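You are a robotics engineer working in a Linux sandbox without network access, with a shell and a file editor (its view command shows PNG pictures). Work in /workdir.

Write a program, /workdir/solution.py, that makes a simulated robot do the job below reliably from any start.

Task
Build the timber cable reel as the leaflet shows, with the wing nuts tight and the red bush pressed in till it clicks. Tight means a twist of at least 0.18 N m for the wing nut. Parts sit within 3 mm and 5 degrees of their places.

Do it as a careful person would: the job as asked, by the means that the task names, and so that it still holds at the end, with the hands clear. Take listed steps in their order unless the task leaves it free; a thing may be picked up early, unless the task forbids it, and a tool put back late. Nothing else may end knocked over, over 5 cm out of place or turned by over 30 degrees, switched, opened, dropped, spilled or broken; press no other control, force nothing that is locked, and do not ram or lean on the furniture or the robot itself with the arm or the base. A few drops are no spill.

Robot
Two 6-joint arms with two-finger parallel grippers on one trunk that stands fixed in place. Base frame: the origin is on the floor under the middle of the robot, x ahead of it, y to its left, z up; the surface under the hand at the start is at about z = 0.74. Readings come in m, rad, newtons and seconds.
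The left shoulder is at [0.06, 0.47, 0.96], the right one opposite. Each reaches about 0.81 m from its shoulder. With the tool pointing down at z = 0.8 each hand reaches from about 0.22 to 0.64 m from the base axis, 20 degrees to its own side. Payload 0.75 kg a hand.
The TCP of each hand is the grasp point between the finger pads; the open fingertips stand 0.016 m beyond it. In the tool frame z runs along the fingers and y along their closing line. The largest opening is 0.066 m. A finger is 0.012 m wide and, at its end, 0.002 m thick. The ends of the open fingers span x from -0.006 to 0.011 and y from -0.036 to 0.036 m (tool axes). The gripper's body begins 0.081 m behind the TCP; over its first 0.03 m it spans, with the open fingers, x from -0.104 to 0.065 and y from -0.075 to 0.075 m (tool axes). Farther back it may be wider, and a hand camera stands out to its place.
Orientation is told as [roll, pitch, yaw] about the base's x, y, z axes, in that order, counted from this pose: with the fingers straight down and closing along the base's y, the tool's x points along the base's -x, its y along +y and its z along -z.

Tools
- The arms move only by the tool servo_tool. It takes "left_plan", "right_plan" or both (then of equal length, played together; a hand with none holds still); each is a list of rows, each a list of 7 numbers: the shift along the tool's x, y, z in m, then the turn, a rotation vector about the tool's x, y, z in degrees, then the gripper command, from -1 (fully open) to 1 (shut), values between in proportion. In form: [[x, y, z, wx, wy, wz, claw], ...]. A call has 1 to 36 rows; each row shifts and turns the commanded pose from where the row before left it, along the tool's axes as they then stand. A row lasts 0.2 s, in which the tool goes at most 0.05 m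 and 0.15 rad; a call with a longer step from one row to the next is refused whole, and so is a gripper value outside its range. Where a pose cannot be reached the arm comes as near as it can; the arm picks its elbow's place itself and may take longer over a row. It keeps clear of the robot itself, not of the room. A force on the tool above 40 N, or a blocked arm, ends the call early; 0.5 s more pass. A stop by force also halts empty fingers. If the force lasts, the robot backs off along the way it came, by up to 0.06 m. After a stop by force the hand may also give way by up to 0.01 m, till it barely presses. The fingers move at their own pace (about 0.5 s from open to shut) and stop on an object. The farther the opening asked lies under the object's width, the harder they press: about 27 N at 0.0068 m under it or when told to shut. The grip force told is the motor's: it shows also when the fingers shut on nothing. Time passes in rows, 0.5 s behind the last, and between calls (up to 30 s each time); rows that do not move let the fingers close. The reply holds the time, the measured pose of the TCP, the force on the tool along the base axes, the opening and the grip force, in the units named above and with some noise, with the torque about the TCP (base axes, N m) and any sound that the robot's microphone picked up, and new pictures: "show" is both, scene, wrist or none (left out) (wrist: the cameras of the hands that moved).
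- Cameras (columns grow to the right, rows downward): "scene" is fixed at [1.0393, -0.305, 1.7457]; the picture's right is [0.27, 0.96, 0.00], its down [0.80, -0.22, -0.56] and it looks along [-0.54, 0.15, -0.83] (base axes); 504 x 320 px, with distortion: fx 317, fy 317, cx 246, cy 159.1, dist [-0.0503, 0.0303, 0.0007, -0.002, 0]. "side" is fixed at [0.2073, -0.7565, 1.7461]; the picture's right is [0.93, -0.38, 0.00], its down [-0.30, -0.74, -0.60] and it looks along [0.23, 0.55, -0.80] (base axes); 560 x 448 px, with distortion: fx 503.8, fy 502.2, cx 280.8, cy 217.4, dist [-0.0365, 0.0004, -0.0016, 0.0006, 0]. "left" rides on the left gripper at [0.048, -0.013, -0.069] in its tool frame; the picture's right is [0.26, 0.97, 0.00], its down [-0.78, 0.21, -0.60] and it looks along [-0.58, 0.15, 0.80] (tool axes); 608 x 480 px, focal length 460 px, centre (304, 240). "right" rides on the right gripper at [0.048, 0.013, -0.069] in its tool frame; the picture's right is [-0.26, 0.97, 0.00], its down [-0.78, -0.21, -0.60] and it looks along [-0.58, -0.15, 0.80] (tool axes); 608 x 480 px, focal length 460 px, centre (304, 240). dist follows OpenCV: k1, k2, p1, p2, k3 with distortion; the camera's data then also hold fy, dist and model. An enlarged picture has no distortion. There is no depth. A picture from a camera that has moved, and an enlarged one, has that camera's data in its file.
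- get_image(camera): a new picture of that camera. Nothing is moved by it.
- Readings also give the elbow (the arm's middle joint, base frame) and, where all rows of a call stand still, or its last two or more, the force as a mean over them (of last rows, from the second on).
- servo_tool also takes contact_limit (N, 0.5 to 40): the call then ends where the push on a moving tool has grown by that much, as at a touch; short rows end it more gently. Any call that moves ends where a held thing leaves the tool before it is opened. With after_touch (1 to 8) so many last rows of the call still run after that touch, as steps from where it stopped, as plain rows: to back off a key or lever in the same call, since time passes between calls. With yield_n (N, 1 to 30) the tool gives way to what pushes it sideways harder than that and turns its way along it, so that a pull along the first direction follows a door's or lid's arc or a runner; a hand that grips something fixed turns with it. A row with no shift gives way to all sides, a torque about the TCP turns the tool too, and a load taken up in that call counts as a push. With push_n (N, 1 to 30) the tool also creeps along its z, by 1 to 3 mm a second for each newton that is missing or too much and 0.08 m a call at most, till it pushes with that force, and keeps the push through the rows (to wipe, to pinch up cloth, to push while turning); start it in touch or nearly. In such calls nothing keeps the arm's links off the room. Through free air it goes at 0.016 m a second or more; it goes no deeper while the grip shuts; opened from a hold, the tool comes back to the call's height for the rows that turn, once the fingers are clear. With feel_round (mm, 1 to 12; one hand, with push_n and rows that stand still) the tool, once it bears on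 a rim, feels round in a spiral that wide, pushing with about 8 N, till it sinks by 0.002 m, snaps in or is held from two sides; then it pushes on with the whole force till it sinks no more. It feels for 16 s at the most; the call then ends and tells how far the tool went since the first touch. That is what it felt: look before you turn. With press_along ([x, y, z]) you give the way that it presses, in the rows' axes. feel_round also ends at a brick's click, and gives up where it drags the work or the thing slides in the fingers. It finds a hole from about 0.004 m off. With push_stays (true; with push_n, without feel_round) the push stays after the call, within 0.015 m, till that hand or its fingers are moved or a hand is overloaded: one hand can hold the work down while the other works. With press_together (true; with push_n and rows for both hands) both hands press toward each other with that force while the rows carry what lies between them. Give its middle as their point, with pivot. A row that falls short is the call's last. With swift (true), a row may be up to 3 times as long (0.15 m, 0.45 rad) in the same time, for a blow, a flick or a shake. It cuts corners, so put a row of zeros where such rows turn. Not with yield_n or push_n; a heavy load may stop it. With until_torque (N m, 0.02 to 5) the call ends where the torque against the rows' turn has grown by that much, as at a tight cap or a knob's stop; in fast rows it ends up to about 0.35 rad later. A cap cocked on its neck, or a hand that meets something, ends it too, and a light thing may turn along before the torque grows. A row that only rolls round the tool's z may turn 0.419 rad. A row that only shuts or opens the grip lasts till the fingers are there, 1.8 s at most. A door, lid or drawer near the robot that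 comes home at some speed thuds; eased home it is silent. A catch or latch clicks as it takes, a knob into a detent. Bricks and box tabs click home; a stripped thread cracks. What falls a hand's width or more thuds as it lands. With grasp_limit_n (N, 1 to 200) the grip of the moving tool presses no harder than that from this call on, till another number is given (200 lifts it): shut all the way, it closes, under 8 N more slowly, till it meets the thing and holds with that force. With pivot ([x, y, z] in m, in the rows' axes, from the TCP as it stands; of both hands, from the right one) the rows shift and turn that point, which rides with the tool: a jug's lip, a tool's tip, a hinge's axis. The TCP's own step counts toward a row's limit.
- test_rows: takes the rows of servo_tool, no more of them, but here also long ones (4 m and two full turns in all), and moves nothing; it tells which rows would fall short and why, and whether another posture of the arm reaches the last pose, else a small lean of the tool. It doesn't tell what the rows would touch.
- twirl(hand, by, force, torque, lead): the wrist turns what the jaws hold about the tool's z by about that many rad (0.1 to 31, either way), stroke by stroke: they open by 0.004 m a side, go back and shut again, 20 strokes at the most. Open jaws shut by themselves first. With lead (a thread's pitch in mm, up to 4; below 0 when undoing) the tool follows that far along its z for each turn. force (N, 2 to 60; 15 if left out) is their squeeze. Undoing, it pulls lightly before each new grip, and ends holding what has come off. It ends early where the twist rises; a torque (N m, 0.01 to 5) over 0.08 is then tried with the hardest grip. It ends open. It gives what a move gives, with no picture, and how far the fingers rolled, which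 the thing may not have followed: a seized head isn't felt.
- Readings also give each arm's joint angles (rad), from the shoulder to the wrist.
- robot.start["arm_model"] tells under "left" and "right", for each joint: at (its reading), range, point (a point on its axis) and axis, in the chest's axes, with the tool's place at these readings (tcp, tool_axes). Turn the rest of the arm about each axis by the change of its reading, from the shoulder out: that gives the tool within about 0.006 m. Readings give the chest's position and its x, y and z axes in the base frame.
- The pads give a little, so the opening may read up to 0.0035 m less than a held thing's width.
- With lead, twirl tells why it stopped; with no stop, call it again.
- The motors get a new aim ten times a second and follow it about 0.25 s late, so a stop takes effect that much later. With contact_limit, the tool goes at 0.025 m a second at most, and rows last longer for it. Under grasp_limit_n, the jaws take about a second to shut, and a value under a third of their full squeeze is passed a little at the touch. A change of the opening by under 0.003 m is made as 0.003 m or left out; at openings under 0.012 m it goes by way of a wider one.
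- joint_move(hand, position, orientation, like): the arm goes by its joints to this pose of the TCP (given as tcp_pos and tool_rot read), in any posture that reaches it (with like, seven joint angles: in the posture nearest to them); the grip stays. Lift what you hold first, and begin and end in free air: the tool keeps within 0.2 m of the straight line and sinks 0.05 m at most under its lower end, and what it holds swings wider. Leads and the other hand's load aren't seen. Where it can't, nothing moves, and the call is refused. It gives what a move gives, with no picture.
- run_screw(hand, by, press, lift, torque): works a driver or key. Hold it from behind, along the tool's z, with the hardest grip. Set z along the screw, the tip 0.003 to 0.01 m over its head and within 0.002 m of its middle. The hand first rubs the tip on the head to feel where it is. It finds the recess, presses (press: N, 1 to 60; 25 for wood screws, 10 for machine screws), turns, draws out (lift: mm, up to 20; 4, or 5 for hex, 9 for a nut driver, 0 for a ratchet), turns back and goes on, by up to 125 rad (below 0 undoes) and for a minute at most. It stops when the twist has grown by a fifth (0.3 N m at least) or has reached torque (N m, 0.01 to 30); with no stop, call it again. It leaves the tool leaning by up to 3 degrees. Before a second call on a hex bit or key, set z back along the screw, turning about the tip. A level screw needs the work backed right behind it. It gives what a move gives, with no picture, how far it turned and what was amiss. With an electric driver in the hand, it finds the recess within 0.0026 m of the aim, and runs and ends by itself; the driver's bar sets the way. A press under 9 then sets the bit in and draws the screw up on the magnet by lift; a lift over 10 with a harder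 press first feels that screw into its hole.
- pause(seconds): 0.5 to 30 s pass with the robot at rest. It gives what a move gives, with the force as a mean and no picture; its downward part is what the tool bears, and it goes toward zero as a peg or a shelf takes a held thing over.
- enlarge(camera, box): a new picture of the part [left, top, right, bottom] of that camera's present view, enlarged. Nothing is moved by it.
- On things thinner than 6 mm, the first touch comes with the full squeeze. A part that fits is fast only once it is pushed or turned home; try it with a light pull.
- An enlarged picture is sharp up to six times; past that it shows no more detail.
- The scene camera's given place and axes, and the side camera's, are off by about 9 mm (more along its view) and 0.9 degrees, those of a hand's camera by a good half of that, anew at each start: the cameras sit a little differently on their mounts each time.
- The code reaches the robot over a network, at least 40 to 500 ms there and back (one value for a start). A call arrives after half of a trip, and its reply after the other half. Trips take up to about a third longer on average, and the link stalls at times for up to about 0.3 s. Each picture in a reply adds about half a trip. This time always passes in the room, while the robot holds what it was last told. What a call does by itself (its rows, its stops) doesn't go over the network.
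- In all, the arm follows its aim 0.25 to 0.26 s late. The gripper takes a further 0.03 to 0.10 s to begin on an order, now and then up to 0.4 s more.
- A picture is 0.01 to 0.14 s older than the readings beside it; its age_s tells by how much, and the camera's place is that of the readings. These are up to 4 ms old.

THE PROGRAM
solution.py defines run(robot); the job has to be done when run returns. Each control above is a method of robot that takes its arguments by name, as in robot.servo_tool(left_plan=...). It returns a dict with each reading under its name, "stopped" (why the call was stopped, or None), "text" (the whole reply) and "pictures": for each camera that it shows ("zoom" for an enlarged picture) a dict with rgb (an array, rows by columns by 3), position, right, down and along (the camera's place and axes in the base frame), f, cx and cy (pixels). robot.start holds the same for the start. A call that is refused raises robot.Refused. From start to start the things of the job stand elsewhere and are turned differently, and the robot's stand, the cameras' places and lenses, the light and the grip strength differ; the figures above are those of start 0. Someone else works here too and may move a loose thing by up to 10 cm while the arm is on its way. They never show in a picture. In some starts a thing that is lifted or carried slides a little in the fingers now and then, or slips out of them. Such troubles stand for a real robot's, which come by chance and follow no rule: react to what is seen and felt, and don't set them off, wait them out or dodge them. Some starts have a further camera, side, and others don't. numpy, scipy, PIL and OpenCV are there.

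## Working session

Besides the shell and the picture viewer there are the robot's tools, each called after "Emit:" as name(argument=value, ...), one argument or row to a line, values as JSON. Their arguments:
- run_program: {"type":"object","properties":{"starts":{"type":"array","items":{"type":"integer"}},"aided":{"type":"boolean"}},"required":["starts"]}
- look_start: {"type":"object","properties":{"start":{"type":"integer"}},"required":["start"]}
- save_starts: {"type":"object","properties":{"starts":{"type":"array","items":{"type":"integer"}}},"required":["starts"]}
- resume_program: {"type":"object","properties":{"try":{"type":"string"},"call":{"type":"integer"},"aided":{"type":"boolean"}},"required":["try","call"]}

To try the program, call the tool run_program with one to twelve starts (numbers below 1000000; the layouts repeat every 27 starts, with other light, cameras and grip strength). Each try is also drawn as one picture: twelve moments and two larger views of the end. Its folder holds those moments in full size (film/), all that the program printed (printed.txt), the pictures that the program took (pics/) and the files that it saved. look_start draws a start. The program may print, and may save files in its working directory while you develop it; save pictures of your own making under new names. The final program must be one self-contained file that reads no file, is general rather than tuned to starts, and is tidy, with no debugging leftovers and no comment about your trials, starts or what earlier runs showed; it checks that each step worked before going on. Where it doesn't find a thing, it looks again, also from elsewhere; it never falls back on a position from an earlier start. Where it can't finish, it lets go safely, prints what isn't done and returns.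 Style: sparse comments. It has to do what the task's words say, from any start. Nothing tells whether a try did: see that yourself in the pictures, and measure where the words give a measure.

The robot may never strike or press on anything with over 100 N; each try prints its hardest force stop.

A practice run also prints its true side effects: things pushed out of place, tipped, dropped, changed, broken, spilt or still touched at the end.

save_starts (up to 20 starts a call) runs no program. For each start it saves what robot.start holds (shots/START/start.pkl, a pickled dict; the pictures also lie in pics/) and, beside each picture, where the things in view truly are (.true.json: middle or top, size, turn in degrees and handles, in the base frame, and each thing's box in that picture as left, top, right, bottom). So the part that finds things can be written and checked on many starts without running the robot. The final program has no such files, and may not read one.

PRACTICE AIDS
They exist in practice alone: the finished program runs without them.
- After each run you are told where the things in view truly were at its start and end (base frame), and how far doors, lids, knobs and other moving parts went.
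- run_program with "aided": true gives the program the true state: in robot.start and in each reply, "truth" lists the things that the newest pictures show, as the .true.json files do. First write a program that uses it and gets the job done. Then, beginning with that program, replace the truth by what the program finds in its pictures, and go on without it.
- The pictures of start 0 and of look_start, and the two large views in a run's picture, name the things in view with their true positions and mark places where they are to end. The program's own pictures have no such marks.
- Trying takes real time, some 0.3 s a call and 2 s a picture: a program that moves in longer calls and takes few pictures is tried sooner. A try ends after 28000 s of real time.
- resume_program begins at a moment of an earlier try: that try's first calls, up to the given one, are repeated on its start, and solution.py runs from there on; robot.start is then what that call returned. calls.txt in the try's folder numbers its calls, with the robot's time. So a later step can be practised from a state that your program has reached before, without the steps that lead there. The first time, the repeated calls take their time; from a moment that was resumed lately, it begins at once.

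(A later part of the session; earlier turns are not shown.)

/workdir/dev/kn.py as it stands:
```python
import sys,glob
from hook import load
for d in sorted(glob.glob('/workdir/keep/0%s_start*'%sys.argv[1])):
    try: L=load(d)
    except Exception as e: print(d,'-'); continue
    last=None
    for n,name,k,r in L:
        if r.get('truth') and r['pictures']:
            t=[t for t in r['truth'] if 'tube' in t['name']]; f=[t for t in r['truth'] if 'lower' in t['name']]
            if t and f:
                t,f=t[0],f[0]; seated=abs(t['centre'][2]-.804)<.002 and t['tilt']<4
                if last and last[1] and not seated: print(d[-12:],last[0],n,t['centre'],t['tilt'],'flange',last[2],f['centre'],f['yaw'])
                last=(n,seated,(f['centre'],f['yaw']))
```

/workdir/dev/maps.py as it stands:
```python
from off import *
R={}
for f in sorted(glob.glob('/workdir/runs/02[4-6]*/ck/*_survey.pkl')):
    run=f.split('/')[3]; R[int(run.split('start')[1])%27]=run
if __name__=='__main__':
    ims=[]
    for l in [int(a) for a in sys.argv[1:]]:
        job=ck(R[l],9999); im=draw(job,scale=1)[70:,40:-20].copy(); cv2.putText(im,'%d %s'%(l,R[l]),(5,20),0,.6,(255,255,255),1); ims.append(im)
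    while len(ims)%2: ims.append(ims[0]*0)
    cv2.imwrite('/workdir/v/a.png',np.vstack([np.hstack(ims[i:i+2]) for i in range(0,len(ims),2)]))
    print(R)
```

Emit:
run_program(
  starts=[179,118,119,120,121,122,123,124,126,128],
  aided=true,
)

```text
start 179: the program ran to its end; ended at 1939 s after 826 calls; force stops 0; side effects: none; picture: runs/031_start179/film.png
truly, at the start (base frame, m): lower flange middle [0.513, -0.205, 0.803], turned -92.0 degrees; spindle tube middle [0.54, -0.417, 0.797], turned -112.0 degrees; upper flange middle [0.521, -0.592, 0.756], turned 8.0 degrees; stave middle [0.485, 0.007, 0.796], turned -90.0 degrees; stave middle [0.485, 0.059, 0.796], turned -90.0 degrees; stave middle [0.485, 0.111, 0.796], turned -90.0 degrees; stave middle [0.485, 0.163, 0.796], turned -90.0 degrees; stave middle [0.58, 0.007, 0.796], turned -90.0 degrees; stave middle [0.58, 0.059, 0.796], turned -90.0 degrees; stave middle [0.58, 0.111, 0.796], turned -90.0 degrees; stave middle [0.58, 0.163, 0.796], turned -90.0 degrees; thick washer middle [0.325, -0.005, 0.758], turned -90.0 degrees; thick washer middle [0.325, 0.055, 0.758], turned -90.0 degrees; thick washer middle [0.325, 0.115, 0.758], turned -90.0 degrees; thick washer middle [0.325, 0.175, 0.758], turned -90.0 degrees; wing nut middle [0.484, -0.041, 0.748], turned 38.0 degrees
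truly, at the end (base frame, m): lower flange middle [0.457, -0.273, 0.803], turned -89.0 degrees; spindle tube middle [0.457, -0.273, 0.804], turned -111.0 degrees; upper flange middle [0.457, -0.274, 0.854], turned 1.0 degrees; stave middle [0.431, -0.341, 0.797], turned -111.0 degrees; stave middle [0.486, -0.34, 0.797], turned -67.0 degrees; stave middle [0.523, -0.245, 0.797], turned 23.0 degrees; stave middle [0.429, -0.207, 0.797], turned 113.0 degrees; stave middle [0.524, -0.3, 0.797], turned -22.0 degrees; stave middle [0.483, -0.206, 0.797], turned 69.0 degrees; stave middle [0.39, -0.246, 0.797], turned 158.0 degrees; stave middle [0.391, -0.302, 0.797], turned -157.0 degrees; thick washer middle [0.497, -0.312, 0.856], turned -97.0 degrees; thick washer middle [0.496, -0.233, 0.856], turned -97.0 degrees; thick washer middle [0.417, -0.235, 0.856], turned -82.0 degrees; thick washer middle [0.417, -0.315, 0.863], turned -70.0 degrees; wing nut middle [0.496, -0.233, 0.868], turned 143.0 degrees
Not done: 1 x wing nut, 1 x bush (no hand can move the wing nut).
built 17 calls 826 pics 204 cpu 293 clock 1939.1

start 118: the program ran to its end; ended at 1888 s after 904 calls; force stops 0; side effects: none; picture: runs/031_start118/film.png
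truly, at the start (base frame, m): lower flange middle [0.434, -0.147, 0.803], turned -91.0 degrees; spindle tube middle [0.569, -0.332, 0.797], turned -78.0 degrees; upper flange middle [0.507, -0.575, 0.756], turned -52.0 degrees; stave middle [0.435, 0.057, 0.796], turned -90.0 degrees; stave middle [0.435, 0.109, 0.796], turned -90.0 degrees; stave middle [0.435, 0.161, 0.796], turned -90.0 degrees; stave middle [0.435, 0.213, 0.796], turned -90.0 degrees; stave middle [0.53, 0.057, 0.796], turned -90.0 degrees; stave middle [0.53, 0.109, 0.796], turned -90.0 degrees; stave middle [0.53, 0.161, 0.796], turned -90.0 degrees; stave middle [0.53, 0.213, 0.796], turned -90.0 degrees; thick washer middle [0.275, 0.045, 0.758], turned -90.0 degrees; thick washer middle [0.275, 0.105, 0.758], turned -90.0 degrees; thick washer middle [0.275, 0.165, 0.758], turned -90.0 degrees; thick washer middle [0.275, 0.225, 0.758], turned -90.0 degrees; wing nut middle [0.6, -0.069, 0.748], turned 68.0 degrees
truly, at the end (base frame, m): lower flange middle [0.393, -0.196, 0.803], turned -91.0 degrees; spindle tube middle [0.393, -0.196, 0.804], turned -76.0 degrees; upper flange middle [0.393, -0.196, 0.854], turned -91.0 degrees; stave middle [0.364, -0.262, 0.797], turned -114.0 degrees; stave middle [0.419, -0.263, 0.797], turned -69.0 degrees; stave middle [0.461, -0.17, 0.797], turned 21.0 degrees; stave middle [0.422, -0.13, 0.797], turned 66.0 degrees; stave middle [0.458, -0.225, 0.797], turned -24.0 degrees; stave middle [0.325, -0.221, 0.797], turned -159.0 degrees; stave middle [0.366, -0.129, 0.797], turned 111.0 degrees; stave middle [0.327, -0.166, 0.797], turned 156.0 degrees; thick washer middle [0.433, -0.157, 0.856], turned -99.0 degrees; wing nut middle [0.432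, -0.236, 0.868], turned 102.0 degrees; wing nut middle [0.354, -0.155, 0.868], turned -74.0 degrees; wing nut middle [0.352, -0.234, 0.868], turned -68.0 degrees; wing nut middle [0.434, -0.157, 0.868], turned -76.0 degrees
The reel is built.
built 19 calls 904 pics 197 cpu 190 clock 1887.7

start 119: the program ran to its end; ended at 2092 s after 1019 calls; force stops 2, the hardest at 43 N; side effects: none; picture: runs/031_start119/film.png
truly, at the start (base frame, m): lower flange middle [0.43, -0.114, 0.803], turned 179.0 degrees; spindle tube middle [0.591, -0.218, 0.797], turned -53.0 degrees; upper flange middle [0.596, -0.518, 0.756], turned -178.0 degrees; stave middle [0.485, 0.107, 0.796], turned -90.0 degrees; stave middle [0.485, 0.159, 0.796], turned -90.0 degrees; stave middle [0.485, 0.211, 0.796], turned -90.0 degrees; stave middle [0.485, 0.263, 0.796], turned -90.0 degrees; stave middle [0.58, 0.107, 0.796], turned -90.0 degrees; stave middle [0.58, 0.159, 0.796], turned -90.0 degrees; stave middle [0.58, 0.211, 0.796], turned -90.0 degrees; stave middle [0.58, 0.263, 0.796], turned -90.0 degrees; thick washer middle [0.325, 0.095, 0.758], turned -90.0 degrees; thick washer middle [0.325, 0.155, 0.758], turned -90.0 degrees; thick washer middle [0.325, 0.215, 0.758], turned -90.0 degrees; thick washer middle [0.325, 0.275, 0.758], turned -90.0 degrees; wing nut middle [0.408, 0.397, 0.748], turned -51.0 degrees
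truly, at the end (base frame, m): lower flange middle [0.381, -0.181, 0.803], turned 175.0 degrees; spindle tube middle [0.381, -0.181, 0.804], turned -60.0 degrees; upper flange middle [0.381, -0.181, 0.854], turned 175.0 degrees; stave middle [0.346, -0.245, 0.797], turned -118.0 degrees; stave middle [0.402, -0.25, 0.797], turned -73.0 degrees; stave middle [0.45, -0.16, 0.797], turned 17.0 degrees; stave middle [0.36, -0.112, 0.797], turned 107.0 degrees; stave middle [0.445, -0.215, 0.797], turned -28.0 degrees; stave middle [0.415, -0.118, 0.797], turned 62.0 degrees; stave middle [0.317, -0.148, 0.797], turned 152.0 degrees; stave middle [0.312, -0.203, 0.797], turned -163.0 degrees; thick washer middle [0.417, -0.224, 0.856], turned -102.0 degrees; thick washer middle [0.424, -0.145, 0.856], turned -86.0 degrees; thick washer middle [0.346, -0.138, 0.856], turned -88.0 degrees; thick washer middle [0.338, -0.217, 0.856], turned -104.0 degrees; wing nut middle [0.345, -0.138, 0.868], turned -54.0 degrees
The reel is built.
built 19 calls 1019 pics 214 cpu 219 clock 2091.5

start 120: the program ran to its end; ended at 1877 s after 957 calls; force stops 0; side effects: none; picture: runs/031_start120/film.png
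truly, at the start (base frame, m): lower flange middle [0.511, -0.146, 0.803], turned -2.0 degrees; spindle tube middle [0.489, -0.301, 0.797], turned -78.0 degrees; upper flange middle [0.597, -0.549, 0.756], turned 14.0 degrees; stave middle [0.485, 0.057, 0.796], turned -90.0 degrees; stave middle [0.485, 0.109, 0.796], turned -90.0 degrees; stave middle [0.485, 0.161, 0.796], turned -90.0 degrees; stave middle [0.485, 0.213, 0.796], turned -90.0 degrees; stave middle [0.58, 0.057, 0.796], turned -90.0 degrees; stave middle [0.58, 0.109, 0.796], turned -90.0 degrees; stave middle [0.58, 0.161, 0.796], turned -90.0 degrees; stave middle [0.58, 0.213, 0.796], turned -90.0 degrees; thick washer middle [0.325, 0.045, 0.758], turned -90.0 degrees; thick washer middle [0.325, 0.105, 0.758], turned -90.0 degrees; thick washer middle [0.325, 0.165, 0.758], turned -90.0 degrees; thick washer middle [0.325, 0.225, 0.758], turned -90.0 degrees; wing nut middle [0.467, 0.325, 0.748], turned -120.0 degrees
truly, at the end (base frame, m): lower flange middle [0.398, -0.208, 0.803], turned -4.0 degrees; spindle tube middle [0.398, -0.208, 0.804], turned -80.0 degrees; upper flange middle [0.398, -0.208, 0.854], turned -4.0 degrees; stave middle [0.366, -0.272, 0.797], turned -116.0 degrees; stave middle [0.421, -0.276, 0.797], turned -71.0 degrees; stave middle [0.466, -0.185, 0.797], turned 19.0 degrees; stave middle [0.375, -0.139, 0.797], turned 109.0 degrees; stave middle [0.462, -0.24, 0.797], turned -26.0 degrees; stave middle [0.43, -0.143, 0.797], turned 64.0 degrees; stave middle [0.33, -0.231, 0.797], turned -161.0 degrees; stave middle [0.333, -0.176, 0.797], turned 154.0 degrees; thick washer middle [0.435, -0.25, 0.856], turned -100.0 degrees; thick washer middle [0.44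, -0.17, 0.856], turned -104.0 degrees; thick washer middle [0.36, -0.166, 0.856], turned -100.0 degrees; thick washer middle [0.355, -0.245, 0.856], turned -93.0 degrees; wing nut middle [0.356, -0.245, 0.868], turned -82.0 degrees
The reel is built.
built 19 calls 957 pics 189 cpu 111 clock 1876.5

start 121: the program ran to its end; ended at 2068 s after 983 calls; force stops 4, the hardest at 55 N; side effects: none; picture: runs/031_start121/film.png
truly, at the start (base frame, m): lower flange middle [0.437, -0.057, 0.803], turned -85.0 degrees; spindle tube middle [0.564, -0.258, 0.797], turned -79.0 degrees; upper flange middle [0.411, -0.462, 0.756], turned 110.0 degrees; stave middle [0.435, 0.157, 0.796], turned -90.0 degrees; stave middle [0.435, 0.209, 0.796], turned -90.0 degrees; stave middle [0.435, 0.261, 0.796], turned -90.0 degrees; stave middle [0.435, 0.313, 0.796], turned -90.0 degrees; stave middle [0.53, 0.157, 0.796], turned -90.0 degrees; stave middle [0.53, 0.209, 0.796], turned -90.0 degrees; stave middle [0.53, 0.261, 0.796], turned -90.0 degrees; stave middle [0.53, 0.313, 0.796], turned -90.0 degrees; thick washer middle [0.275, 0.145, 0.758], turned -90.0 degrees; thick washer middle [0.275, 0.205, 0.758], turned -90.0 degrees; thick washer middle [0.275, 0.265, 0.758], turned -90.0 degrees; thick washer middle [0.275, 0.325, 0.758], turned -90.0 degrees; wing nut middle [0.349, 0.429, 0.748], turned 5.0 degrees
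truly, at the end (base frame, m): lower flange middle [0.36, -0.185, 0.803], turned -83.0 degrees; spindle tube middle [0.36, -0.184, 0.804], turned -70.0 degrees; upper flange middle [0.36, -0.185, 0.854], turned 97.0 degrees; stave middle [0.341, -0.255, 0.797], turned -105.0 degrees; stave middle [0.396, -0.248, 0.797], turned -60.0 degrees; stave middle [0.423, -0.149, 0.797], turned 30.0 degrees; stave middle [0.325, -0.122, 0.797], turned 119.0 degrees; stave middle [0.429, -0.204, 0.797], turned -15.0 degrees; stave middle [0.38, -0.115, 0.797], turned 74.0 degrees; stave middle [0.29, -0.166, 0.797], turned 165.0 degrees; stave middle [0.298, -0.221, 0.797], turned -150.0 degrees; thick washer middle [0.404, -0.219, 0.856], turned -91.0 degrees; thick washer middle [0.395, -0.141, 0.856], turned -82.0 degrees; thick washer middle [0.316, -0.151, 0.856], turned -88.0 degrees; thick washer middle [0.325, -0.229, 0.856], turned -92.0 degrees; wing nut middle [0.325, -0.229, 0.868], turned 128.0 degrees
The reel is built.
built 19 calls 983 pics 203 cpu 165 clock 2067.7

start 122: the program ran to its end; ended at 2164 s after 1009 calls; force stops 0; side effects: none; picture: runs/031_start122/film.png
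truly, at the start (base frame, m): lower flange middle [0.388, 0.041, 0.803], turned -87.0 degrees; spindle tube middle [0.58, -0.067, 0.797], turned -59.0 degrees; upper flange middle [0.491, -0.333, 0.756], turned -85.0 degrees; stave middle [0.435, 0.257, 0.796], turned -90.0 degrees; stave middle [0.435, 0.309, 0.796], turned -90.0 degrees; stave middle [0.435, 0.361, 0.796], turned -90.0 degrees; stave middle [0.435, 0.413, 0.796], turned -90.0 degrees; stave middle [0.53, 0.257, 0.796], turned -90.0 degrees; stave middle [0.53, 0.309, 0.796], turned -90.0 degrees; stave middle [0.53, 0.361, 0.796], turned -90.0 degrees; stave middle [0.53, 0.413, 0.796], turned -90.0 degrees; thick washer middle [0.275, 0.245, 0.758], turned -90.0 degrees; thick washer middle [0.275, 0.305, 0.758], turned -90.0 degrees; thick washer middle [0.275, 0.365, 0.758], turned -90.0 degrees; thick washer middle [0.275, 0.425, 0.758], turned -90.0 degrees; wing nut middle [0.326, 0.29, 0.756], turned -169.0 degrees
truly, at the end (base frame, m): lower flange middle [0.323, -0.142, 0.803], turned -85.0 degrees; spindle tube middle [0.323, -0.142, 0.804], turned -100.0 degrees; upper flange middle [0.323, -0.142, 0.854], turned -86.0 degrees; stave middle [0.357, -0.206, 0.797], turned -63.0 degrees; stave middle [0.388, -0.11, 0.797], turned 27.0 degrees; stave middle [0.291, -0.077, 0.797], turned 117.0 degrees; stave middle [0.259, -0.175, 0.797], turned -153.0 degrees; stave middle [0.392, -0.164, 0.797], turned -18.0 degrees; stave middle [0.346, -0.073, 0.797], turned 72.0 degrees; stave middle [0.254, -0.12, 0.797], turned 162.0 degrees; stave middle [0.301, -0.21, 0.797], turned -108.0 degrees; thick washer middle [0.365, -0.179, 0.856], turned -77.0 degrees; thick washer middle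 [0.359, -0.099, 0.856], turned -93.0 degrees; thick washer middle [0.28, -0.106, 0.856], turned -75.0 degrees; thick washer middle [0.286, -0.184, 0.856], turned -111.0 degrees; wing nut middle [0.366, -0.178, 0.868], turned 117.0 degrees
The reel is built.
built 19 calls 1009 pics 231 cpu 245 clock 2163.8

start 123: the program ran to its end; ended at 2032 s after 939 calls; force stops 0; side effects: none; picture: runs/031_start123/film.png
truly, at the start (base frame, m): lower flange middle [0.446, -0.106, 0.803], turned -92.0 degrees; spindle tube middle [0.558, -0.263, 0.797], turned -111.0 degrees; upper flange middle [0.414, -0.513, 0.756], turned -106.0 degrees; stave middle [0.435, 0.107, 0.796], turned -90.0 degrees; stave middle [0.435, 0.159, 0.796], turned -90.0 degrees; stave middle [0.435, 0.211, 0.796], turned -90.0 degrees; stave middle [0.435, 0.263, 0.796], turned -90.0 degrees; stave middle [0.53, 0.107, 0.796], turned -90.0 degrees; stave middle [0.53, 0.159, 0.796], turned -90.0 degrees; stave middle [0.53, 0.211, 0.796], turned -90.0 degrees; stave middle [0.53, 0.263, 0.796], turned -90.0 degrees; thick washer middle [0.275, 0.095, 0.758], turned -90.0 degrees; thick washer middle [0.275, 0.155, 0.758], turned -90.0 degrees; thick washer middle [0.275, 0.215, 0.758], turned -90.0 degrees; thick washer middle [0.275, 0.275, 0.758], turned -90.0 degrees; wing nut middle [0.512, 0.062, 0.747], turned 35.0 degrees
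truly, at the end (base frame, m): lower flange middle [0.387, -0.201, 0.803], turned -86.0 degrees; spindle tube middle [0.387, -0.201, 0.804], turned -118.0 degrees; upper flange middle [0.387, -0.201, 0.854], turned -85.0 degrees; stave middle [0.363, -0.27, 0.797], turned -108.0 degrees; stave middle [0.419, -0.266, 0.797], turned -63.0 degrees; stave middle [0.451, -0.168, 0.797], turned 27.0 degrees; stave middle [0.355, -0.136, 0.797], turned 116.0 degrees; stave middle [0.455, -0.224, 0.797], turned -18.0 degrees; stave middle [0.409, -0.133, 0.797], turned 72.0 degrees; stave middle [0.318, -0.178, 0.797], turned 162.0 degrees; stave middle [0.322, -0.233, 0.797], turned -154.0 degrees; thick washer middle [0.429, -0.238, 0.856], turned -95.0 degrees; thick washer middle [0.344, -0.165, 0.856], turned -81.0 degrees; thick washer middle [0.423, -0.159, 0.856], turned -78.0 degrees; thick washer middle [0.35, -0.244, 0.856], turned -93.0 degrees; wing nut middle [0.423, -0.159, 0.868], turned -73.0 degrees
The reel is built.
built 19 calls 939 pics 203 cpu 151 clock 2032.4

start 124: the program ran to its end; ended at 1801 s after 879 calls; force stops 0; side effects: none; picture: runs/031_start124/film.png
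truly, at the start (base frame, m): lower flange middle [0.444, -0.107, 0.803], turned -92.0 degrees; spindle tube middle [0.512, -0.302, 0.797], turned -88.0 degrees; upper flange middle [0.508, -0.489, 0.756], turned 75.0 degrees; stave middle [0.435, 0.107, 0.796], turned -90.0 degrees; stave middle [0.435, 0.159, 0.796], turned -90.0 degrees; stave middle [0.435, 0.211, 0.796], turned -90.0 degrees; stave middle [0.435, 0.263, 0.796], turned -90.0 degrees; stave middle [0.53, 0.107, 0.796], turned -90.0 degrees; stave middle [0.53, 0.159, 0.796], turned -90.0 degrees; stave middle [0.53, 0.211, 0.796], turned -90.0 degrees; stave middle [0.53, 0.263, 0.796], turned -90.0 degrees; thick washer middle [0.275, 0.095, 0.758], turned -90.0 degrees; thick washer middle [0.275, 0.155, 0.758], turned -90.0 degrees; thick washer middle [0.275, 0.215, 0.758], turned -90.0 degrees; thick washer middle [0.275, 0.275, 0.758], turned -90.0 degrees; wing nut middle [0.582, 0.375, 0.748], turned 66.0 degrees
truly, at the end (base frame, m): lower flange middle [0.37, -0.178, 0.803], turned -96.0 degrees; spindle tube middle [0.37, -0.178, 0.804], turned -92.0 degrees; upper flange middle [0.37, -0.178, 0.854], turned 84.0 degrees; stave middle [0.336, -0.242, 0.797], turned -118.0 degrees; stave middle [0.391, -0.247, 0.797], turned -73.0 degrees; stave middle [0.439, -0.157, 0.797], turned 17.0 degrees; stave middle [0.35, -0.108, 0.797], turned 106.0 degrees; stave middle [0.433, -0.212, 0.797], turned -28.0 degrees; stave middle [0.405, -0.114, 0.797], turned 62.0 degrees; stave middle [0.306, -0.143, 0.797], turned 152.0 degrees; stave middle [0.301, -0.199, 0.797], turned -163.0 degrees; thick washer middle [0.406, -0.221, 0.856], turned -103.0 degrees; thick washer middle [0.413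, -0.143, 0.856], turned -101.0 degrees; thick washer middle [0.334, -0.135, 0.856], turned -95.0 degrees; thick washer middle [0.327, -0.213, 0.856], turned -39.0 degrees; wing nut middle [0.327, -0.213, 0.868], turned -83.0 degrees
The reel is built.
built 19 calls 879 pics 180 cpu 118 clock 1800.8

start 126: the program ran to its end; ended at 2092 s after 1049 calls; force stops 0; side effects: none; picture: runs/031_start126/film.png
truly, at the start (base frame, m): lower flange middle [0.438, -0.192, 0.803], turned -88.0 degrees; spindle tube middle [0.542, -0.354, 0.797], turned -87.0 degrees; upper flange middle [0.379, -0.623, 0.756], turned -23.0 degrees; stave middle [0.435, 0.007, 0.796], turned -90.0 degrees; stave middle [0.435, 0.059, 0.796], turned -90.0 degrees; stave middle [0.435, 0.111, 0.796], turned -90.0 degrees; stave middle [0.435, 0.163, 0.796], turned -90.0 degrees; stave middle [0.53, 0.007, 0.796], turned -90.0 degrees; stave middle [0.53, 0.059, 0.796], turned -90.0 degrees; stave middle [0.53, 0.111, 0.796], turned -90.0 degrees; stave middle [0.53, 0.163, 0.796], turned -90.0 degrees; thick washer middle [0.275, -0.005, 0.758], turned -90.0 degrees; thick washer middle [0.275, 0.055, 0.758], turned -90.0 degrees; thick washer middle [0.275, 0.115, 0.758], turned -90.0 degrees; thick washer middle [0.275, 0.175, 0.758], turned -90.0 degrees; wing nut middle [0.263, -0.077, 0.748], turned -54.0 degrees
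truly, at the end (base frame, m): lower flange middle [0.394, -0.234, 0.803], turned -98.0 degrees; spindle tube middle [0.395, -0.234, 0.804], turned -94.0 degrees; upper flange middle [0.395, -0.234, 0.854], turned -8.0 degrees; stave middle [0.358, -0.296, 0.797], turned -121.0 degrees; stave middle [0.412, -0.304, 0.797], turned -76.0 degrees; stave middle [0.465, -0.217, 0.797], turned 14.0 degrees; stave middle [0.377, -0.164, 0.797], turned 104.0 degrees; stave middle [0.456, -0.271, 0.797], turned -31.0 degrees; stave middle [0.432, -0.172, 0.797], turned 59.0 degrees; stave middle [0.333, -0.197, 0.797], turned 149.0 degrees; stave middle [0.325, -0.252, 0.797], turned -166.0 degrees; thick washer middle [0.428, -0.279, 0.856], turned -107.0 degrees; thick washer middle [0.439, -0.2, 0.856], turned -108.0 degrees; thick washer middle [0.361, -0.189, 0.856], turned -100.0 degrees; thick washer middle [0.35, -0.268, 0.856], turned -108.0 degrees; wing nut middle [0.428, -0.279, 0.868], turned -77.0 degrees
The reel is built.
built 19 calls 1049 pics 208 cpu 138 clock 2092.0

start 128: the program ran to its end; ended at 1870 s after 893 calls; force stops 0; side effects: none; picture: runs/031_start128/film.png
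truly, at the start (base frame, m): lower flange middle [0.316, -0.107, 0.803], turned -8.0 degrees; spindle tube middle [0.499, -0.197, 0.797], turned -65.0 degrees; upper flange middle [0.401, -0.438, 0.756], turned -100.0 degrees; stave middle [0.385, 0.107, 0.796], turned -90.0 degrees; stave middle [0.385, 0.159, 0.796], turned -90.0 degrees; stave middle [0.385, 0.211, 0.796], turned -90.0 degrees; stave middle [0.385, 0.263, 0.796], turned -90.0 degrees; stave middle [0.48, 0.107, 0.796], turned -90.0 degrees; stave middle [0.48, 0.159, 0.796], turned -90.0 degrees; stave middle [0.48, 0.211, 0.796], turned -90.0 degrees; stave middle [0.48, 0.263, 0.796], turned -90.0 degrees; thick washer middle [0.225, 0.095, 0.758], turned -90.0 degrees; thick washer middle [0.225, 0.155, 0.758], turned -90.0 degrees; thick washer middle [0.225, 0.215, 0.758], turned -90.0 degrees; thick washer middle [0.225, 0.275, 0.758], turned -90.0 degrees; wing nut middle [0.588, 0.158, 0.748], turned -103.0 degrees
truly, at the end (base frame, m): lower flange middle [0.309, -0.119, 0.803], turned -20.0 degrees; spindle tube middle [0.309, -0.119, 0.804], turned -84.0 degrees; upper flange middle [0.309, -0.119, 0.854], turned -111.0 degrees; stave middle [0.312, -0.191, 0.797], turned -88.0 degrees; stave middle [0.362, -0.168, 0.797], turned -43.0 degrees; stave middle [0.307, -0.046, 0.797], turned 92.0 degrees; stave middle [0.237, -0.122, 0.797], turned -178.0 degrees; stave middle [0.381, -0.116, 0.797], turned 2.0 degrees; stave middle [0.359, -0.066, 0.797], turned 47.0 degrees; stave middle [0.256, -0.07, 0.797], turned 137.0 degrees; stave middle [0.26, -0.172, 0.797], turned -133.0 degrees; thick washer middle [0.36, -0.095, 0.856], turned -119.0 degrees; thick washer middle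 [0.285, -0.068, 0.856], turned -103.0 degrees; wing nut middle [0.36, -0.095, 0.868], turned 94.0 degrees; wing nut middle [0.286, -0.068, 0.868], turned -38.0 degrees; wing nut middle [0.258, -0.142, 0.868], turned 157.0 degrees
The reel is built.
built 19 calls 893 pics 189 cpu 138 clock 1870.1
```

```bash
cd /workdir; cp -r runs/031_start* keep/; for s in 179 118 119 120 121 122 123 124 126 128; do echo == $s; grep TROUBLE keep/031_start$s/dbg.txt | cut -c1-110 | uniq -c -f2 | head -14; done; cd dev; python3 kn.py 31
```

```text
== 179
      2 56 192 TROUBLE Trouble('the fingers missed the wing nut') 
      1 572 1215 TROUBLE Trouble('the fingers do not get round the wing nut') 
      2 785 1663 TROUBLE Trouble('no hand can move the wing nut') 
      1 785 1663 TROUBLE Lost('the wing nut was lost from sight') 
      2 789 1685 TROUBLE Trouble('no hand can move the wing nut') 
      1 789 1685 TROUBLE Lost('the wing nut was lost from sight') 
      2 792 1705 TROUBLE Trouble('no hand can move the wing nut') 
      1 792 1705 TROUBLE Lost('the wing nut was lost from sight') 
      2 795 1726 TROUBLE Trouble('no hand can move the wing nut') 
      1 795 1726 TROUBLE Lost('the wing nut was lost from sight') 
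      2 798 1746 TROUBLE Trouble('no hand can move the wing nut') 
      1 798 1746 TROUBLE Lost('the wing nut was lost from sight') 
      2 801 1766 TROUBLE Trouble('no hand can move the wing nut') 
      1 801 1766 TROUBLE Lost('the wing nut was lost from sight') 
== 118
      1 232 535 TROUBLE Lost('the stave was lost from sight') 
      2 323 742 TROUBLE Trouble('no hand can move the stave') 
      1 334 764 TROUBLE Lost('the stave was lost from sight') 
== 119
      1 194 455 TROUBLE Lost('the stave was lost from sight') 
      1 306 666 TROUBLE Trouble('the stave does not go in') 
      1 528 1073 TROUBLE Trouble('the fingers missed the wing nut') 
      2 532 1082 TROUBLE Lost('the wing nut was lost from sight') 
      1 876 1746 TROUBLE Trouble('the fingers missed the wing nut') 
      1 886 1785 TROUBLE Trouble('the fingers do not get round the wing nut') 
== 120
      1 285 639 TROUBLE Trouble('the fingers do not get round the stave') 
      1 907 1798 TROUBLE Moved('the reel was lost from sight') 
== 121
      1 668 1439 TROUBLE Lost('the wing nut was lost from sight') 
      3 787 1673 TROUBLE Trouble('the fingers missed the wing nut') 
      1 810 1727 TROUBLE Lost('the wing nut was lost from sight') 
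      2 820 1760 TROUBLE Trouble('the fingers missed the wing nut') 
      1 839 1801 TROUBLE Trouble('the left hand does not reach there') 
== 122
      1 332 727 TROUBLE Lost('the tube was lost from sight') 
      1 522 1083 TROUBLE Trouble('the fingers missed the wing nut') 
      1 635 1311 TROUBLE Trouble('the left hand cannot go straight there') 
      1 639 1322 TROUBLE Lost('the wing nut was lost from sight') 
      4 673 1401 TROUBLE Trouble('the fingers do not get round the wing nut') 
      1 700 1463 TROUBLE Lost('the wing nut was lost from sight') 
      1 725 1615 TROUBLE Trouble('the fingers missed the wing nut') 
== 123
      1 330 766 TROUBLE Lost('the tube was lost from sight') 
      1 416 913 TROUBLE Trouble('the fingers missed the washer') 
== 124
== 126
      1 183 436 TROUBLE Trouble('the stave does not go in') 
      3 234 539 TROUBLE Lost('the stave was lost from sight') 
== 128
      1 470 1026 TROUBLE Trouble('the fingers missed the wing nut') 
      1 684 1445 TROUBLE Lost('the wing nut was lost from sight') 
031_start122 130 137 [0.389, 0.14, 0.753] 90 flange ([0.339, -0.11, 0.803], -84.0) [0.339, -0.112, 0.803] -83.0
031_start123 85 93 [0.4, -0.195, 0.805] 10 flange ([0.405, -0.188, 0.803], -84.0) [0.405, -0.187, 0.803] -84.0
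```

View /workdir/runs/031_start179/film.png

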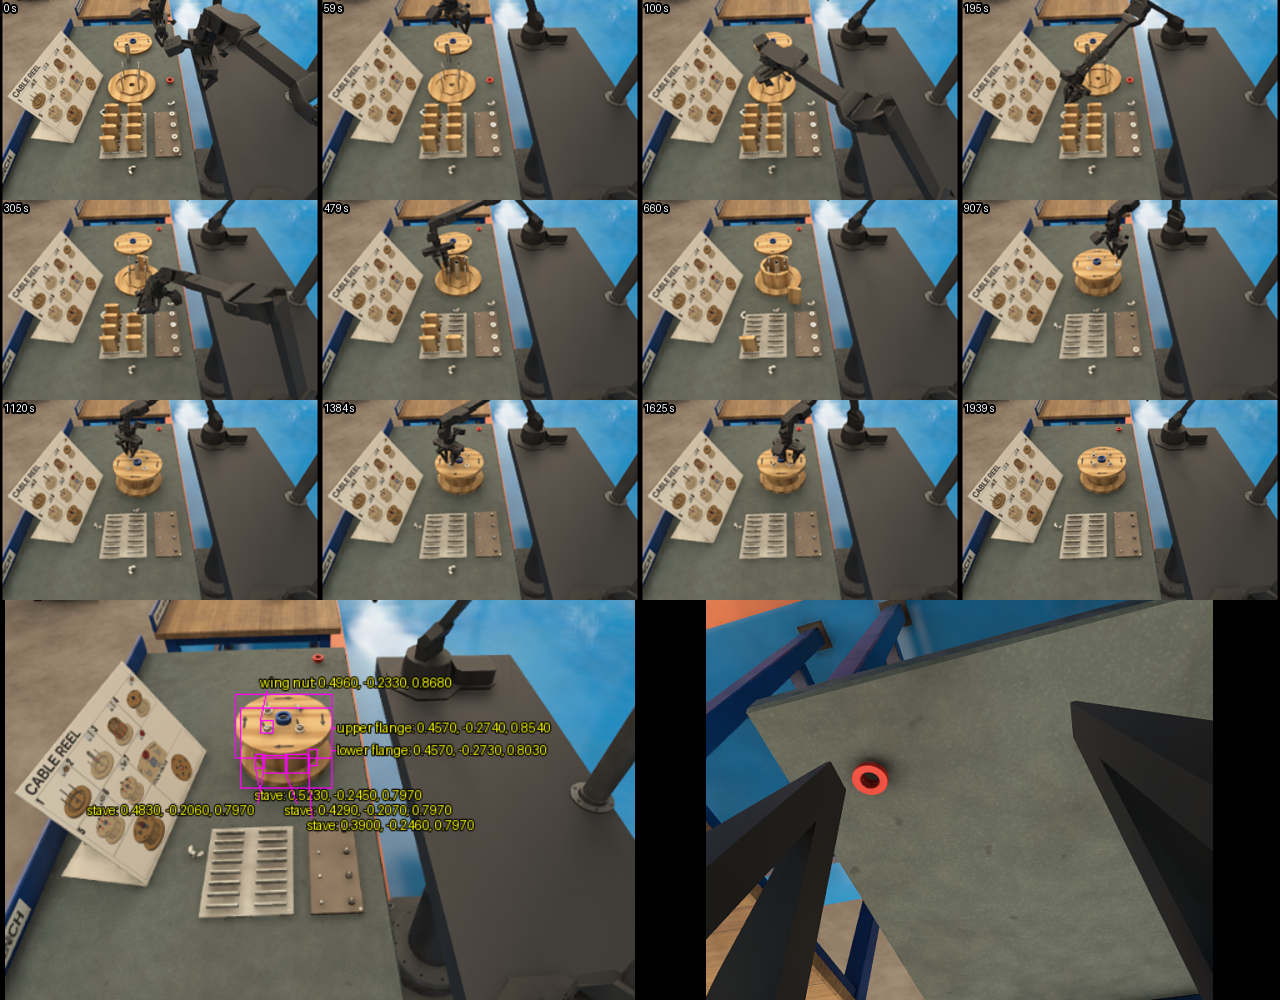

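```bash
cd /workdir; grep -n "found wing" keep/031_start179/dbg.txt | head -4; awk '$1>=40 && $1<=80' keep/031_start179/dbg.txt | cut -c1-200; echo ...; awk '$1>=785 && $1<=795' keep/031_start179/dbg.txt | cut -c1-200; grep -n "washer" keep/031_start179/dbg.txt | grep -v found | cut -c1-160; cat dev/why.py
```

```text
38:40 131   found wing nut 0.86 [495.7 242.5 751. ] 90 True
39:40 131   found wing nut 0.78 [319.5 -76.6 751. ] 90 True
40:40 131   found wing nut 0.63 [480.  -44.4 751. ] 90 True
41:40 131   found wing nut 0.54 [637.6 -39.4 751. ] 90 True
40 131   found tube 0.66 [ 537.9 -418.2  797. ] 0 True
40 131   found stave 0.96 [580.1  56.3 796. ] 0 True
40 131   found stave 0.86 [484.3 160.7 796. ] 0 True
40 131   found stave 0.86 [485.5   2.9 796. ] 0 True
40 131   found stave 0.85 [579.6 109.1 796. ] 0 True
40 131   found stave 0.83 [483.4 109.7 796. ] 0 True
40 131   found stave 0.82 [582.    2.6 796. ] 0 True
40 131   found stave 0.77 [580.  160.2 796. ] 0 True
40 131   found stave 0.77 [484.4  56.7 796. ] 0 True
40 131   found stave 0.39 [ 182.2 -351.7  796. ] 0 True
40 131   found upper flange 0.79 [ 517.8 -591.8  755.8] 0 True
40 131   found washer 1.14 [323.8 114.2 758. ] 0 True
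40 131   found washer 1.01 [323.7  56.4 758. ] 0 True
40 131   found washer 1.01 [323.6  -6.3 758. ] 0 True
40 131   found washer 0.93 [323.6 176.2 758. ] 0 True
40 131   found wing nut 0.86 [495.7 242.5 751. ] 90 True
40 131   found wing nut 0.78 [319.5 -76.6 751. ] 90 True
40 131   found wing nut 0.63 [480.  -44.4 751. ] 90 True
40 131   found wing nut 0.54 [637.6 -39.4 751. ] 90 True
40 131   found bush 1.09 [ 316.3 -232.1  747.2] 0 True
40 131 rack [532.9  81.5 740. ] -0.34981972708140213 -0.20916704123489496
40 131 === step 0 cpu 40 pics 39
40 131 site 1.5294246758662875 [ 0.5 -0.3  0.7]
42 164   reel 0.93 318 [ 0.1 -0.3 -0.  -3.1 -1.9 -1.7]
43 166   settle 0 [-0.4  0.4 -0.3 -0.5 -1.3 -1.7] 0.3
44 167 drag [-29.9 -52.9   0. ] 0.0073
48 174   reel 0.9 556 [ 0.   0.   0.5 -4.2 -3.5 -7.3]
48 174 === step 0 cpu 41 pics 41
48 174 shift wing nut [('right', 11.39)]
48 174 pick right wing nut [648.1 -39.1 748. ] tilt 57 q None
49 185   see wing nut 0.85 140 [-0.3  1.3 -1.6 -6.4 -0.8 33.7]
50 186   settle 0 [-0.6 -0.7 -2.  -5.5  7.3  1.4] 2.0
53 190   settle 2 [ 0.8 -0.3 -0.   1.5  2.7 -2.6] 0.4
55 191   touch 5.5 [-0.3 -0.3 -0.3  0.9 -0.6 -5. ] [-15.8, -11.2, 8.0]
56 192   grip 9.1 32.7 [-0.3 -0.3 -0.3  0.9 -0.6 -5. ] True 14
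56 192 TROUBLE Trouble('the fingers missed the wing nut') 
58 195 === step 0 cpu 48 pics 42
58 195 shift bush [('right', 0.07)]
58 195 pick right bush [ 316.3 -232.1  740. ] tilt 0 q [ 0.8  0.4  2.1 -0.   0.6 -0.3]
59 202   see bush 0.95 94 [-0.9  0.5  1.4 -3.3  0.2 -0. ]
60 204   settle 0 [ 1.3 -0.3  0.7 -0.3  2.3  3.7] -0.7
62 206   settle 1 [-0.1 -0.7  0.9  2.7  1.4  4.1] -0.9
63 208   grip 36.9 33.1 [ 0.1  0.7 -0.9 -2.7 -1.4 -4.1] False 11
64 209 set right [ 348. -750.  740.] q [-0.7  0.5  1.9 -0.   0.7 -1.8]
65 215   held [0.87, 0.87] 77 [ 0.3 -0.3 -0.9 -0.  -0.8 -0. ]
66 217   settle 0 [ 1.9 -0.2 -0.  -3.8 -2.8  6.1] 5.2
68 218   touch 5.5 [-0.2 -1.   1.4 -1.8  3.3 -7.4] [-7.0, 7.6, 17.7]
70 221 === step 0 cpu 51 pics 44
70 221 fetch tube 0.0
70 221 pick right tube [ 537.9 -418.2  740. ] tilt 0 q [ 0.1  0.6  1.4 -0.   1.1  0.1]
71 226   see tube 0.84 121 [-2.2  1.2  0.8  1.1  5.6 -0. ]
72 227   settle 0 [ 0.2 -1.3  0.5  0.6 -1.3  2.7] -0.5
74 229   settle 1 [ 0.1  0.4  1.4  2.3 -1.   2.4] -1.4
75 231   grip 25.2 32.7 [-0.1 -0.4 -1.4 -2.3  1.  -2.4] False 23
77 236   held [0.88, 0.88] 89 [-0.1 -0.1 -0.5 -6.2 -2.1 -0. ]
77 236   reel 0.92 196 [-0.5  0.2 -0.1 -3.3 -1.9 -3.5]
79 239   settle 1 [-0.2  0.5 -0.   1.9  4.4 -0.5] 5.5
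80 240   dip 0.0 -0.2
...
785 1663   reel 0.83 180 [-4.9 -2.3  0.2 -2.1 -1.4 34.3]
785 1663   see wing nut 0.77 132 [ -0.5   0.1  -0.4   0.4   0.  -34.5]
785 1663   sits wing nut [ -0.6   0.1  -0.1   0.4   0.  -34.5]
785 1663 === step 17 cpu 136 pics 165
785 1663 fetch wing nut inf
785 1663 shift wing nut []
785 1663 TROUBLE Trouble('no hand can move the wing nut') 
785 1663 === step 17 cpu 136 pics 165
785 1663 fetch wing nut inf
785 1663 shift wing nut []
785 1663 TROUBLE Trouble('no hand can move the wing nut') 
785 1663 === step 17 cpu 137 pics 165
785 1663 fetch wing nut inf
785 1663 shift wing nut []
785 1663 TROUBLE Lost('the wing nut was lost from sight') 
788 1682   closer wing nut [644.9  34.5 740. ] [740.] []
789 1685   tumbled [(np.float64(0.84), array([651.9,  39.3, 748.8]), 90), (np.float64(0.83), array([651.2,  39.1, 749.2]), 90)]
789 1685   found wing nut 0.84 [651.9  39.3 748.8] 90 True
789 1685 === step 17 cpu 148 pics 168
789 1685 fetch wing nut inf
789 1685 shift wing nut []
789 1685 TROUBLE Trouble('no hand can move the wing nut') 
789 1685 === step 17 cpu 148 pics 168
789 1685 fetch wing nut inf
789 1685 shift wing nut []
789 1685 TROUBLE Trouble('no hand can move the wing nut') 
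789 1685 === step 17 cpu 149 pics 168
789 1685 fetch wing nut inf
789 1685 shift wing nut []
789 1685 TROUBLE Lost('the wing nut was lost from sight') 
791 1702   closer wing nut [644.   42.3 740. ] [740.] []
792 1705   tumbled [(np.float64(0.81), array([651.6,  38.9, 748.9]), 90), (np.float64(0.81), array([651.5,  38.9, 749.1]), 90)]
792 1705   found wing nut 0.81 [651.6  38.9 748.9] 90 True
792 1705 === step 17 cpu 160 pics 171
792 1705 fetch wing nut inf
792 1705 shift wing nut []
792 1705 TROUBLE Trouble('no hand can move the wing nut') 
792 1705 === step 17 cpu 160 pics 171
792 1705 fetch wing nut inf
792 1705 shift wing nut []
792 1705 TROUBLE Trouble('no hand can move the wing nut') 
792 1705 === step 17 cpu 161 pics 171
792 1705 fetch wing nut inf
792 1705 shift wing nut []
792 1705 TROUBLE Lost('the wing nut was lost from sight') 
794 1722   closer wing nut [648.   40.3 740. ] [740.] []
795 1726   tumbled [(np.float64(0.84), array([651.2,  39. , 748.7]), 90), (np.float64(0.83), array([651.9,  38.7, 748.6]), 90)]
795 1726   found wing nut 0.84 [651.2  39.  748.7] 90 True
795 1726 === step 17 cpu 172 pics 174
795 1726 fetch wing nut inf
795 1726 shift wing nut []
795 1726 TROUBLE Trouble('no hand can move the wing nut') 
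795 1726 === step 17 cpu 173 pics 174
795 1726 fetch wing nut inf
795 1726 shift wing nut []
795 1726 TROUBLE Trouble('no hand can move the wing nut') 
795 1726 === step 17 cpu 173 pics 174
795 1726 fetch wing nut inf
795 1726 shift wing nut []
795 1726 TROUBLE Lost('the wing nut was lost from sight') 
353:360 818 fetch washer 0.01
354:360 818 pick right washer [323.6  -6.3 756. ] tilt 0 q [ 1.1  0.9  1.2 -0.   1.1  0. ]
355:362 829   see washer 0.82 78 [ 0.2  0.1 -3.8 -0.3  0.3  0. ]
365:377 849   see washer 0.83 70 [ 0.8  0.9 -2.   1.5  0.8 -0. ]
366:377 849   sits washer [ 0.4  0.5 -0.5  1.5  0.8 -0. ]
368:377 849 fetch washer 0.28
369:377 849 pick right washer [323.7  56.4 756. ] tilt 0 q [ 1.1  1.1  0.7 -0.   1.3  1.6]
370:378 854   see washer 0.88 79 [-0.2 -2.6 -4.  -0.8  1.1 -0. ]
380:402 883   see washer 0.87 70 [ 0.9  0.4 -1.5 -0.3  1.3 -0. ]
381:402 883   sits washer [ 0.7  0.7 -0.4 -0.3  1.3 -0. ]
383:402 883 fetch washer inf
384:402 883 shift washer [('right', 0.61), ('left', 1.43)]
385:402 883 pick right washer [323.8 114.2 756. ] tilt 30 q [ 1.1  1.   1.1  0.4  0.7 -0.7]
386:403 889   see washer 0.96 81 [ 0.2  0.1 -5.2 -5.  -0.5 -0. ]
395:413 904 fetch washer 0.0
396:413 904 pick right washer [ 381.7 -232.   854. ] tilt 0 q [ 0.6  0.3  1.8 -0.   1.   0.1]
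397:414 907   see washer 0.85 70 [-0.5  1.5 -2.  -0.2  0.7  0. ]
408:428 925   see washer 0.84 70 [ 0.9  0.8 -1.5  1.2  0.8  0. ]
409:428 925   sits washer [ 0.5  0.7 -0.4  1.2  0.8  0. ]
411:428 925 fetch washer inf
412:428 925 shift washer [('right', 1.11), ('left', 1.43)]
413:428 925 pick right washer [323.6 176.2 756. ] tilt 40 q [1.1 1.1 0.8 0.5 0.6 2.3]
414:429 931   see washer 0.86 78 [ 0.2 -2.  -5.5  0.1 -0.6  0. ]
423:442 949 fetch washer 0.0
424:442 949 pick right washer [ 378.1 -227.6  854. ] tilt 0 q [ 0.7  0.3  1.8 -0.   1.   0.1]
425:443 954   see washer 0.8 70 [ 0.7 -0.  -1.9  0.   0.8  0. ]
441:465 981   see washer 0.32 81 [-0.4 -0.5  3.5  0.3 -0.1  0. ]
444:467 986   see washer 0.5 77 [-0.3 -1.   1.9 -0.2  0.3 -0. ]
445:467 986   sits washer [ 0.1 -1.   0.5 -0.2  0.3 -0. ]
from maps import *
import collections
def why(job,arm,room,T,op):
    q=arm.solve(T,-.035)
    if q is None: return 'solve'
    if any(meets_trunk(arm.chain(q)[0]@b,op,4*MM) for b in (np.eye(4),BACK)): return 'trunk'
    tips,body=hand_at(T,op)
    if room.over(tips,2)<-.4*MM: return 'tips'
    if room.over(body,6)<3*MM: return 'body'
    for n,U in (('back',T@BACK),('up',moved(T,Z*.035))):
        if arm.solve(U,-.035) is None: return n
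    if room.cost(T@BACK,op)==np.inf: return 'backroom'
    return 'ok'
if __name__=='__main__':
  for a in sys.argv[1:]:
    job=restore('/tmp/dry_%s.pkl'%a,Rob())
    for p in [p for p in job.loose if p.kind is job.loose[0].kind or p.kind is NUT]:
      room=Room(job.heights(p)); print(a,p.kind.name,p.middle,[(round(norm((p.middle-arm.base)[:2]),2),dict(collections.Counter(why(job,arm,room,p.T@g.T,g.opening) for g in p.kind.grasps))) for arm in job.arms])
```

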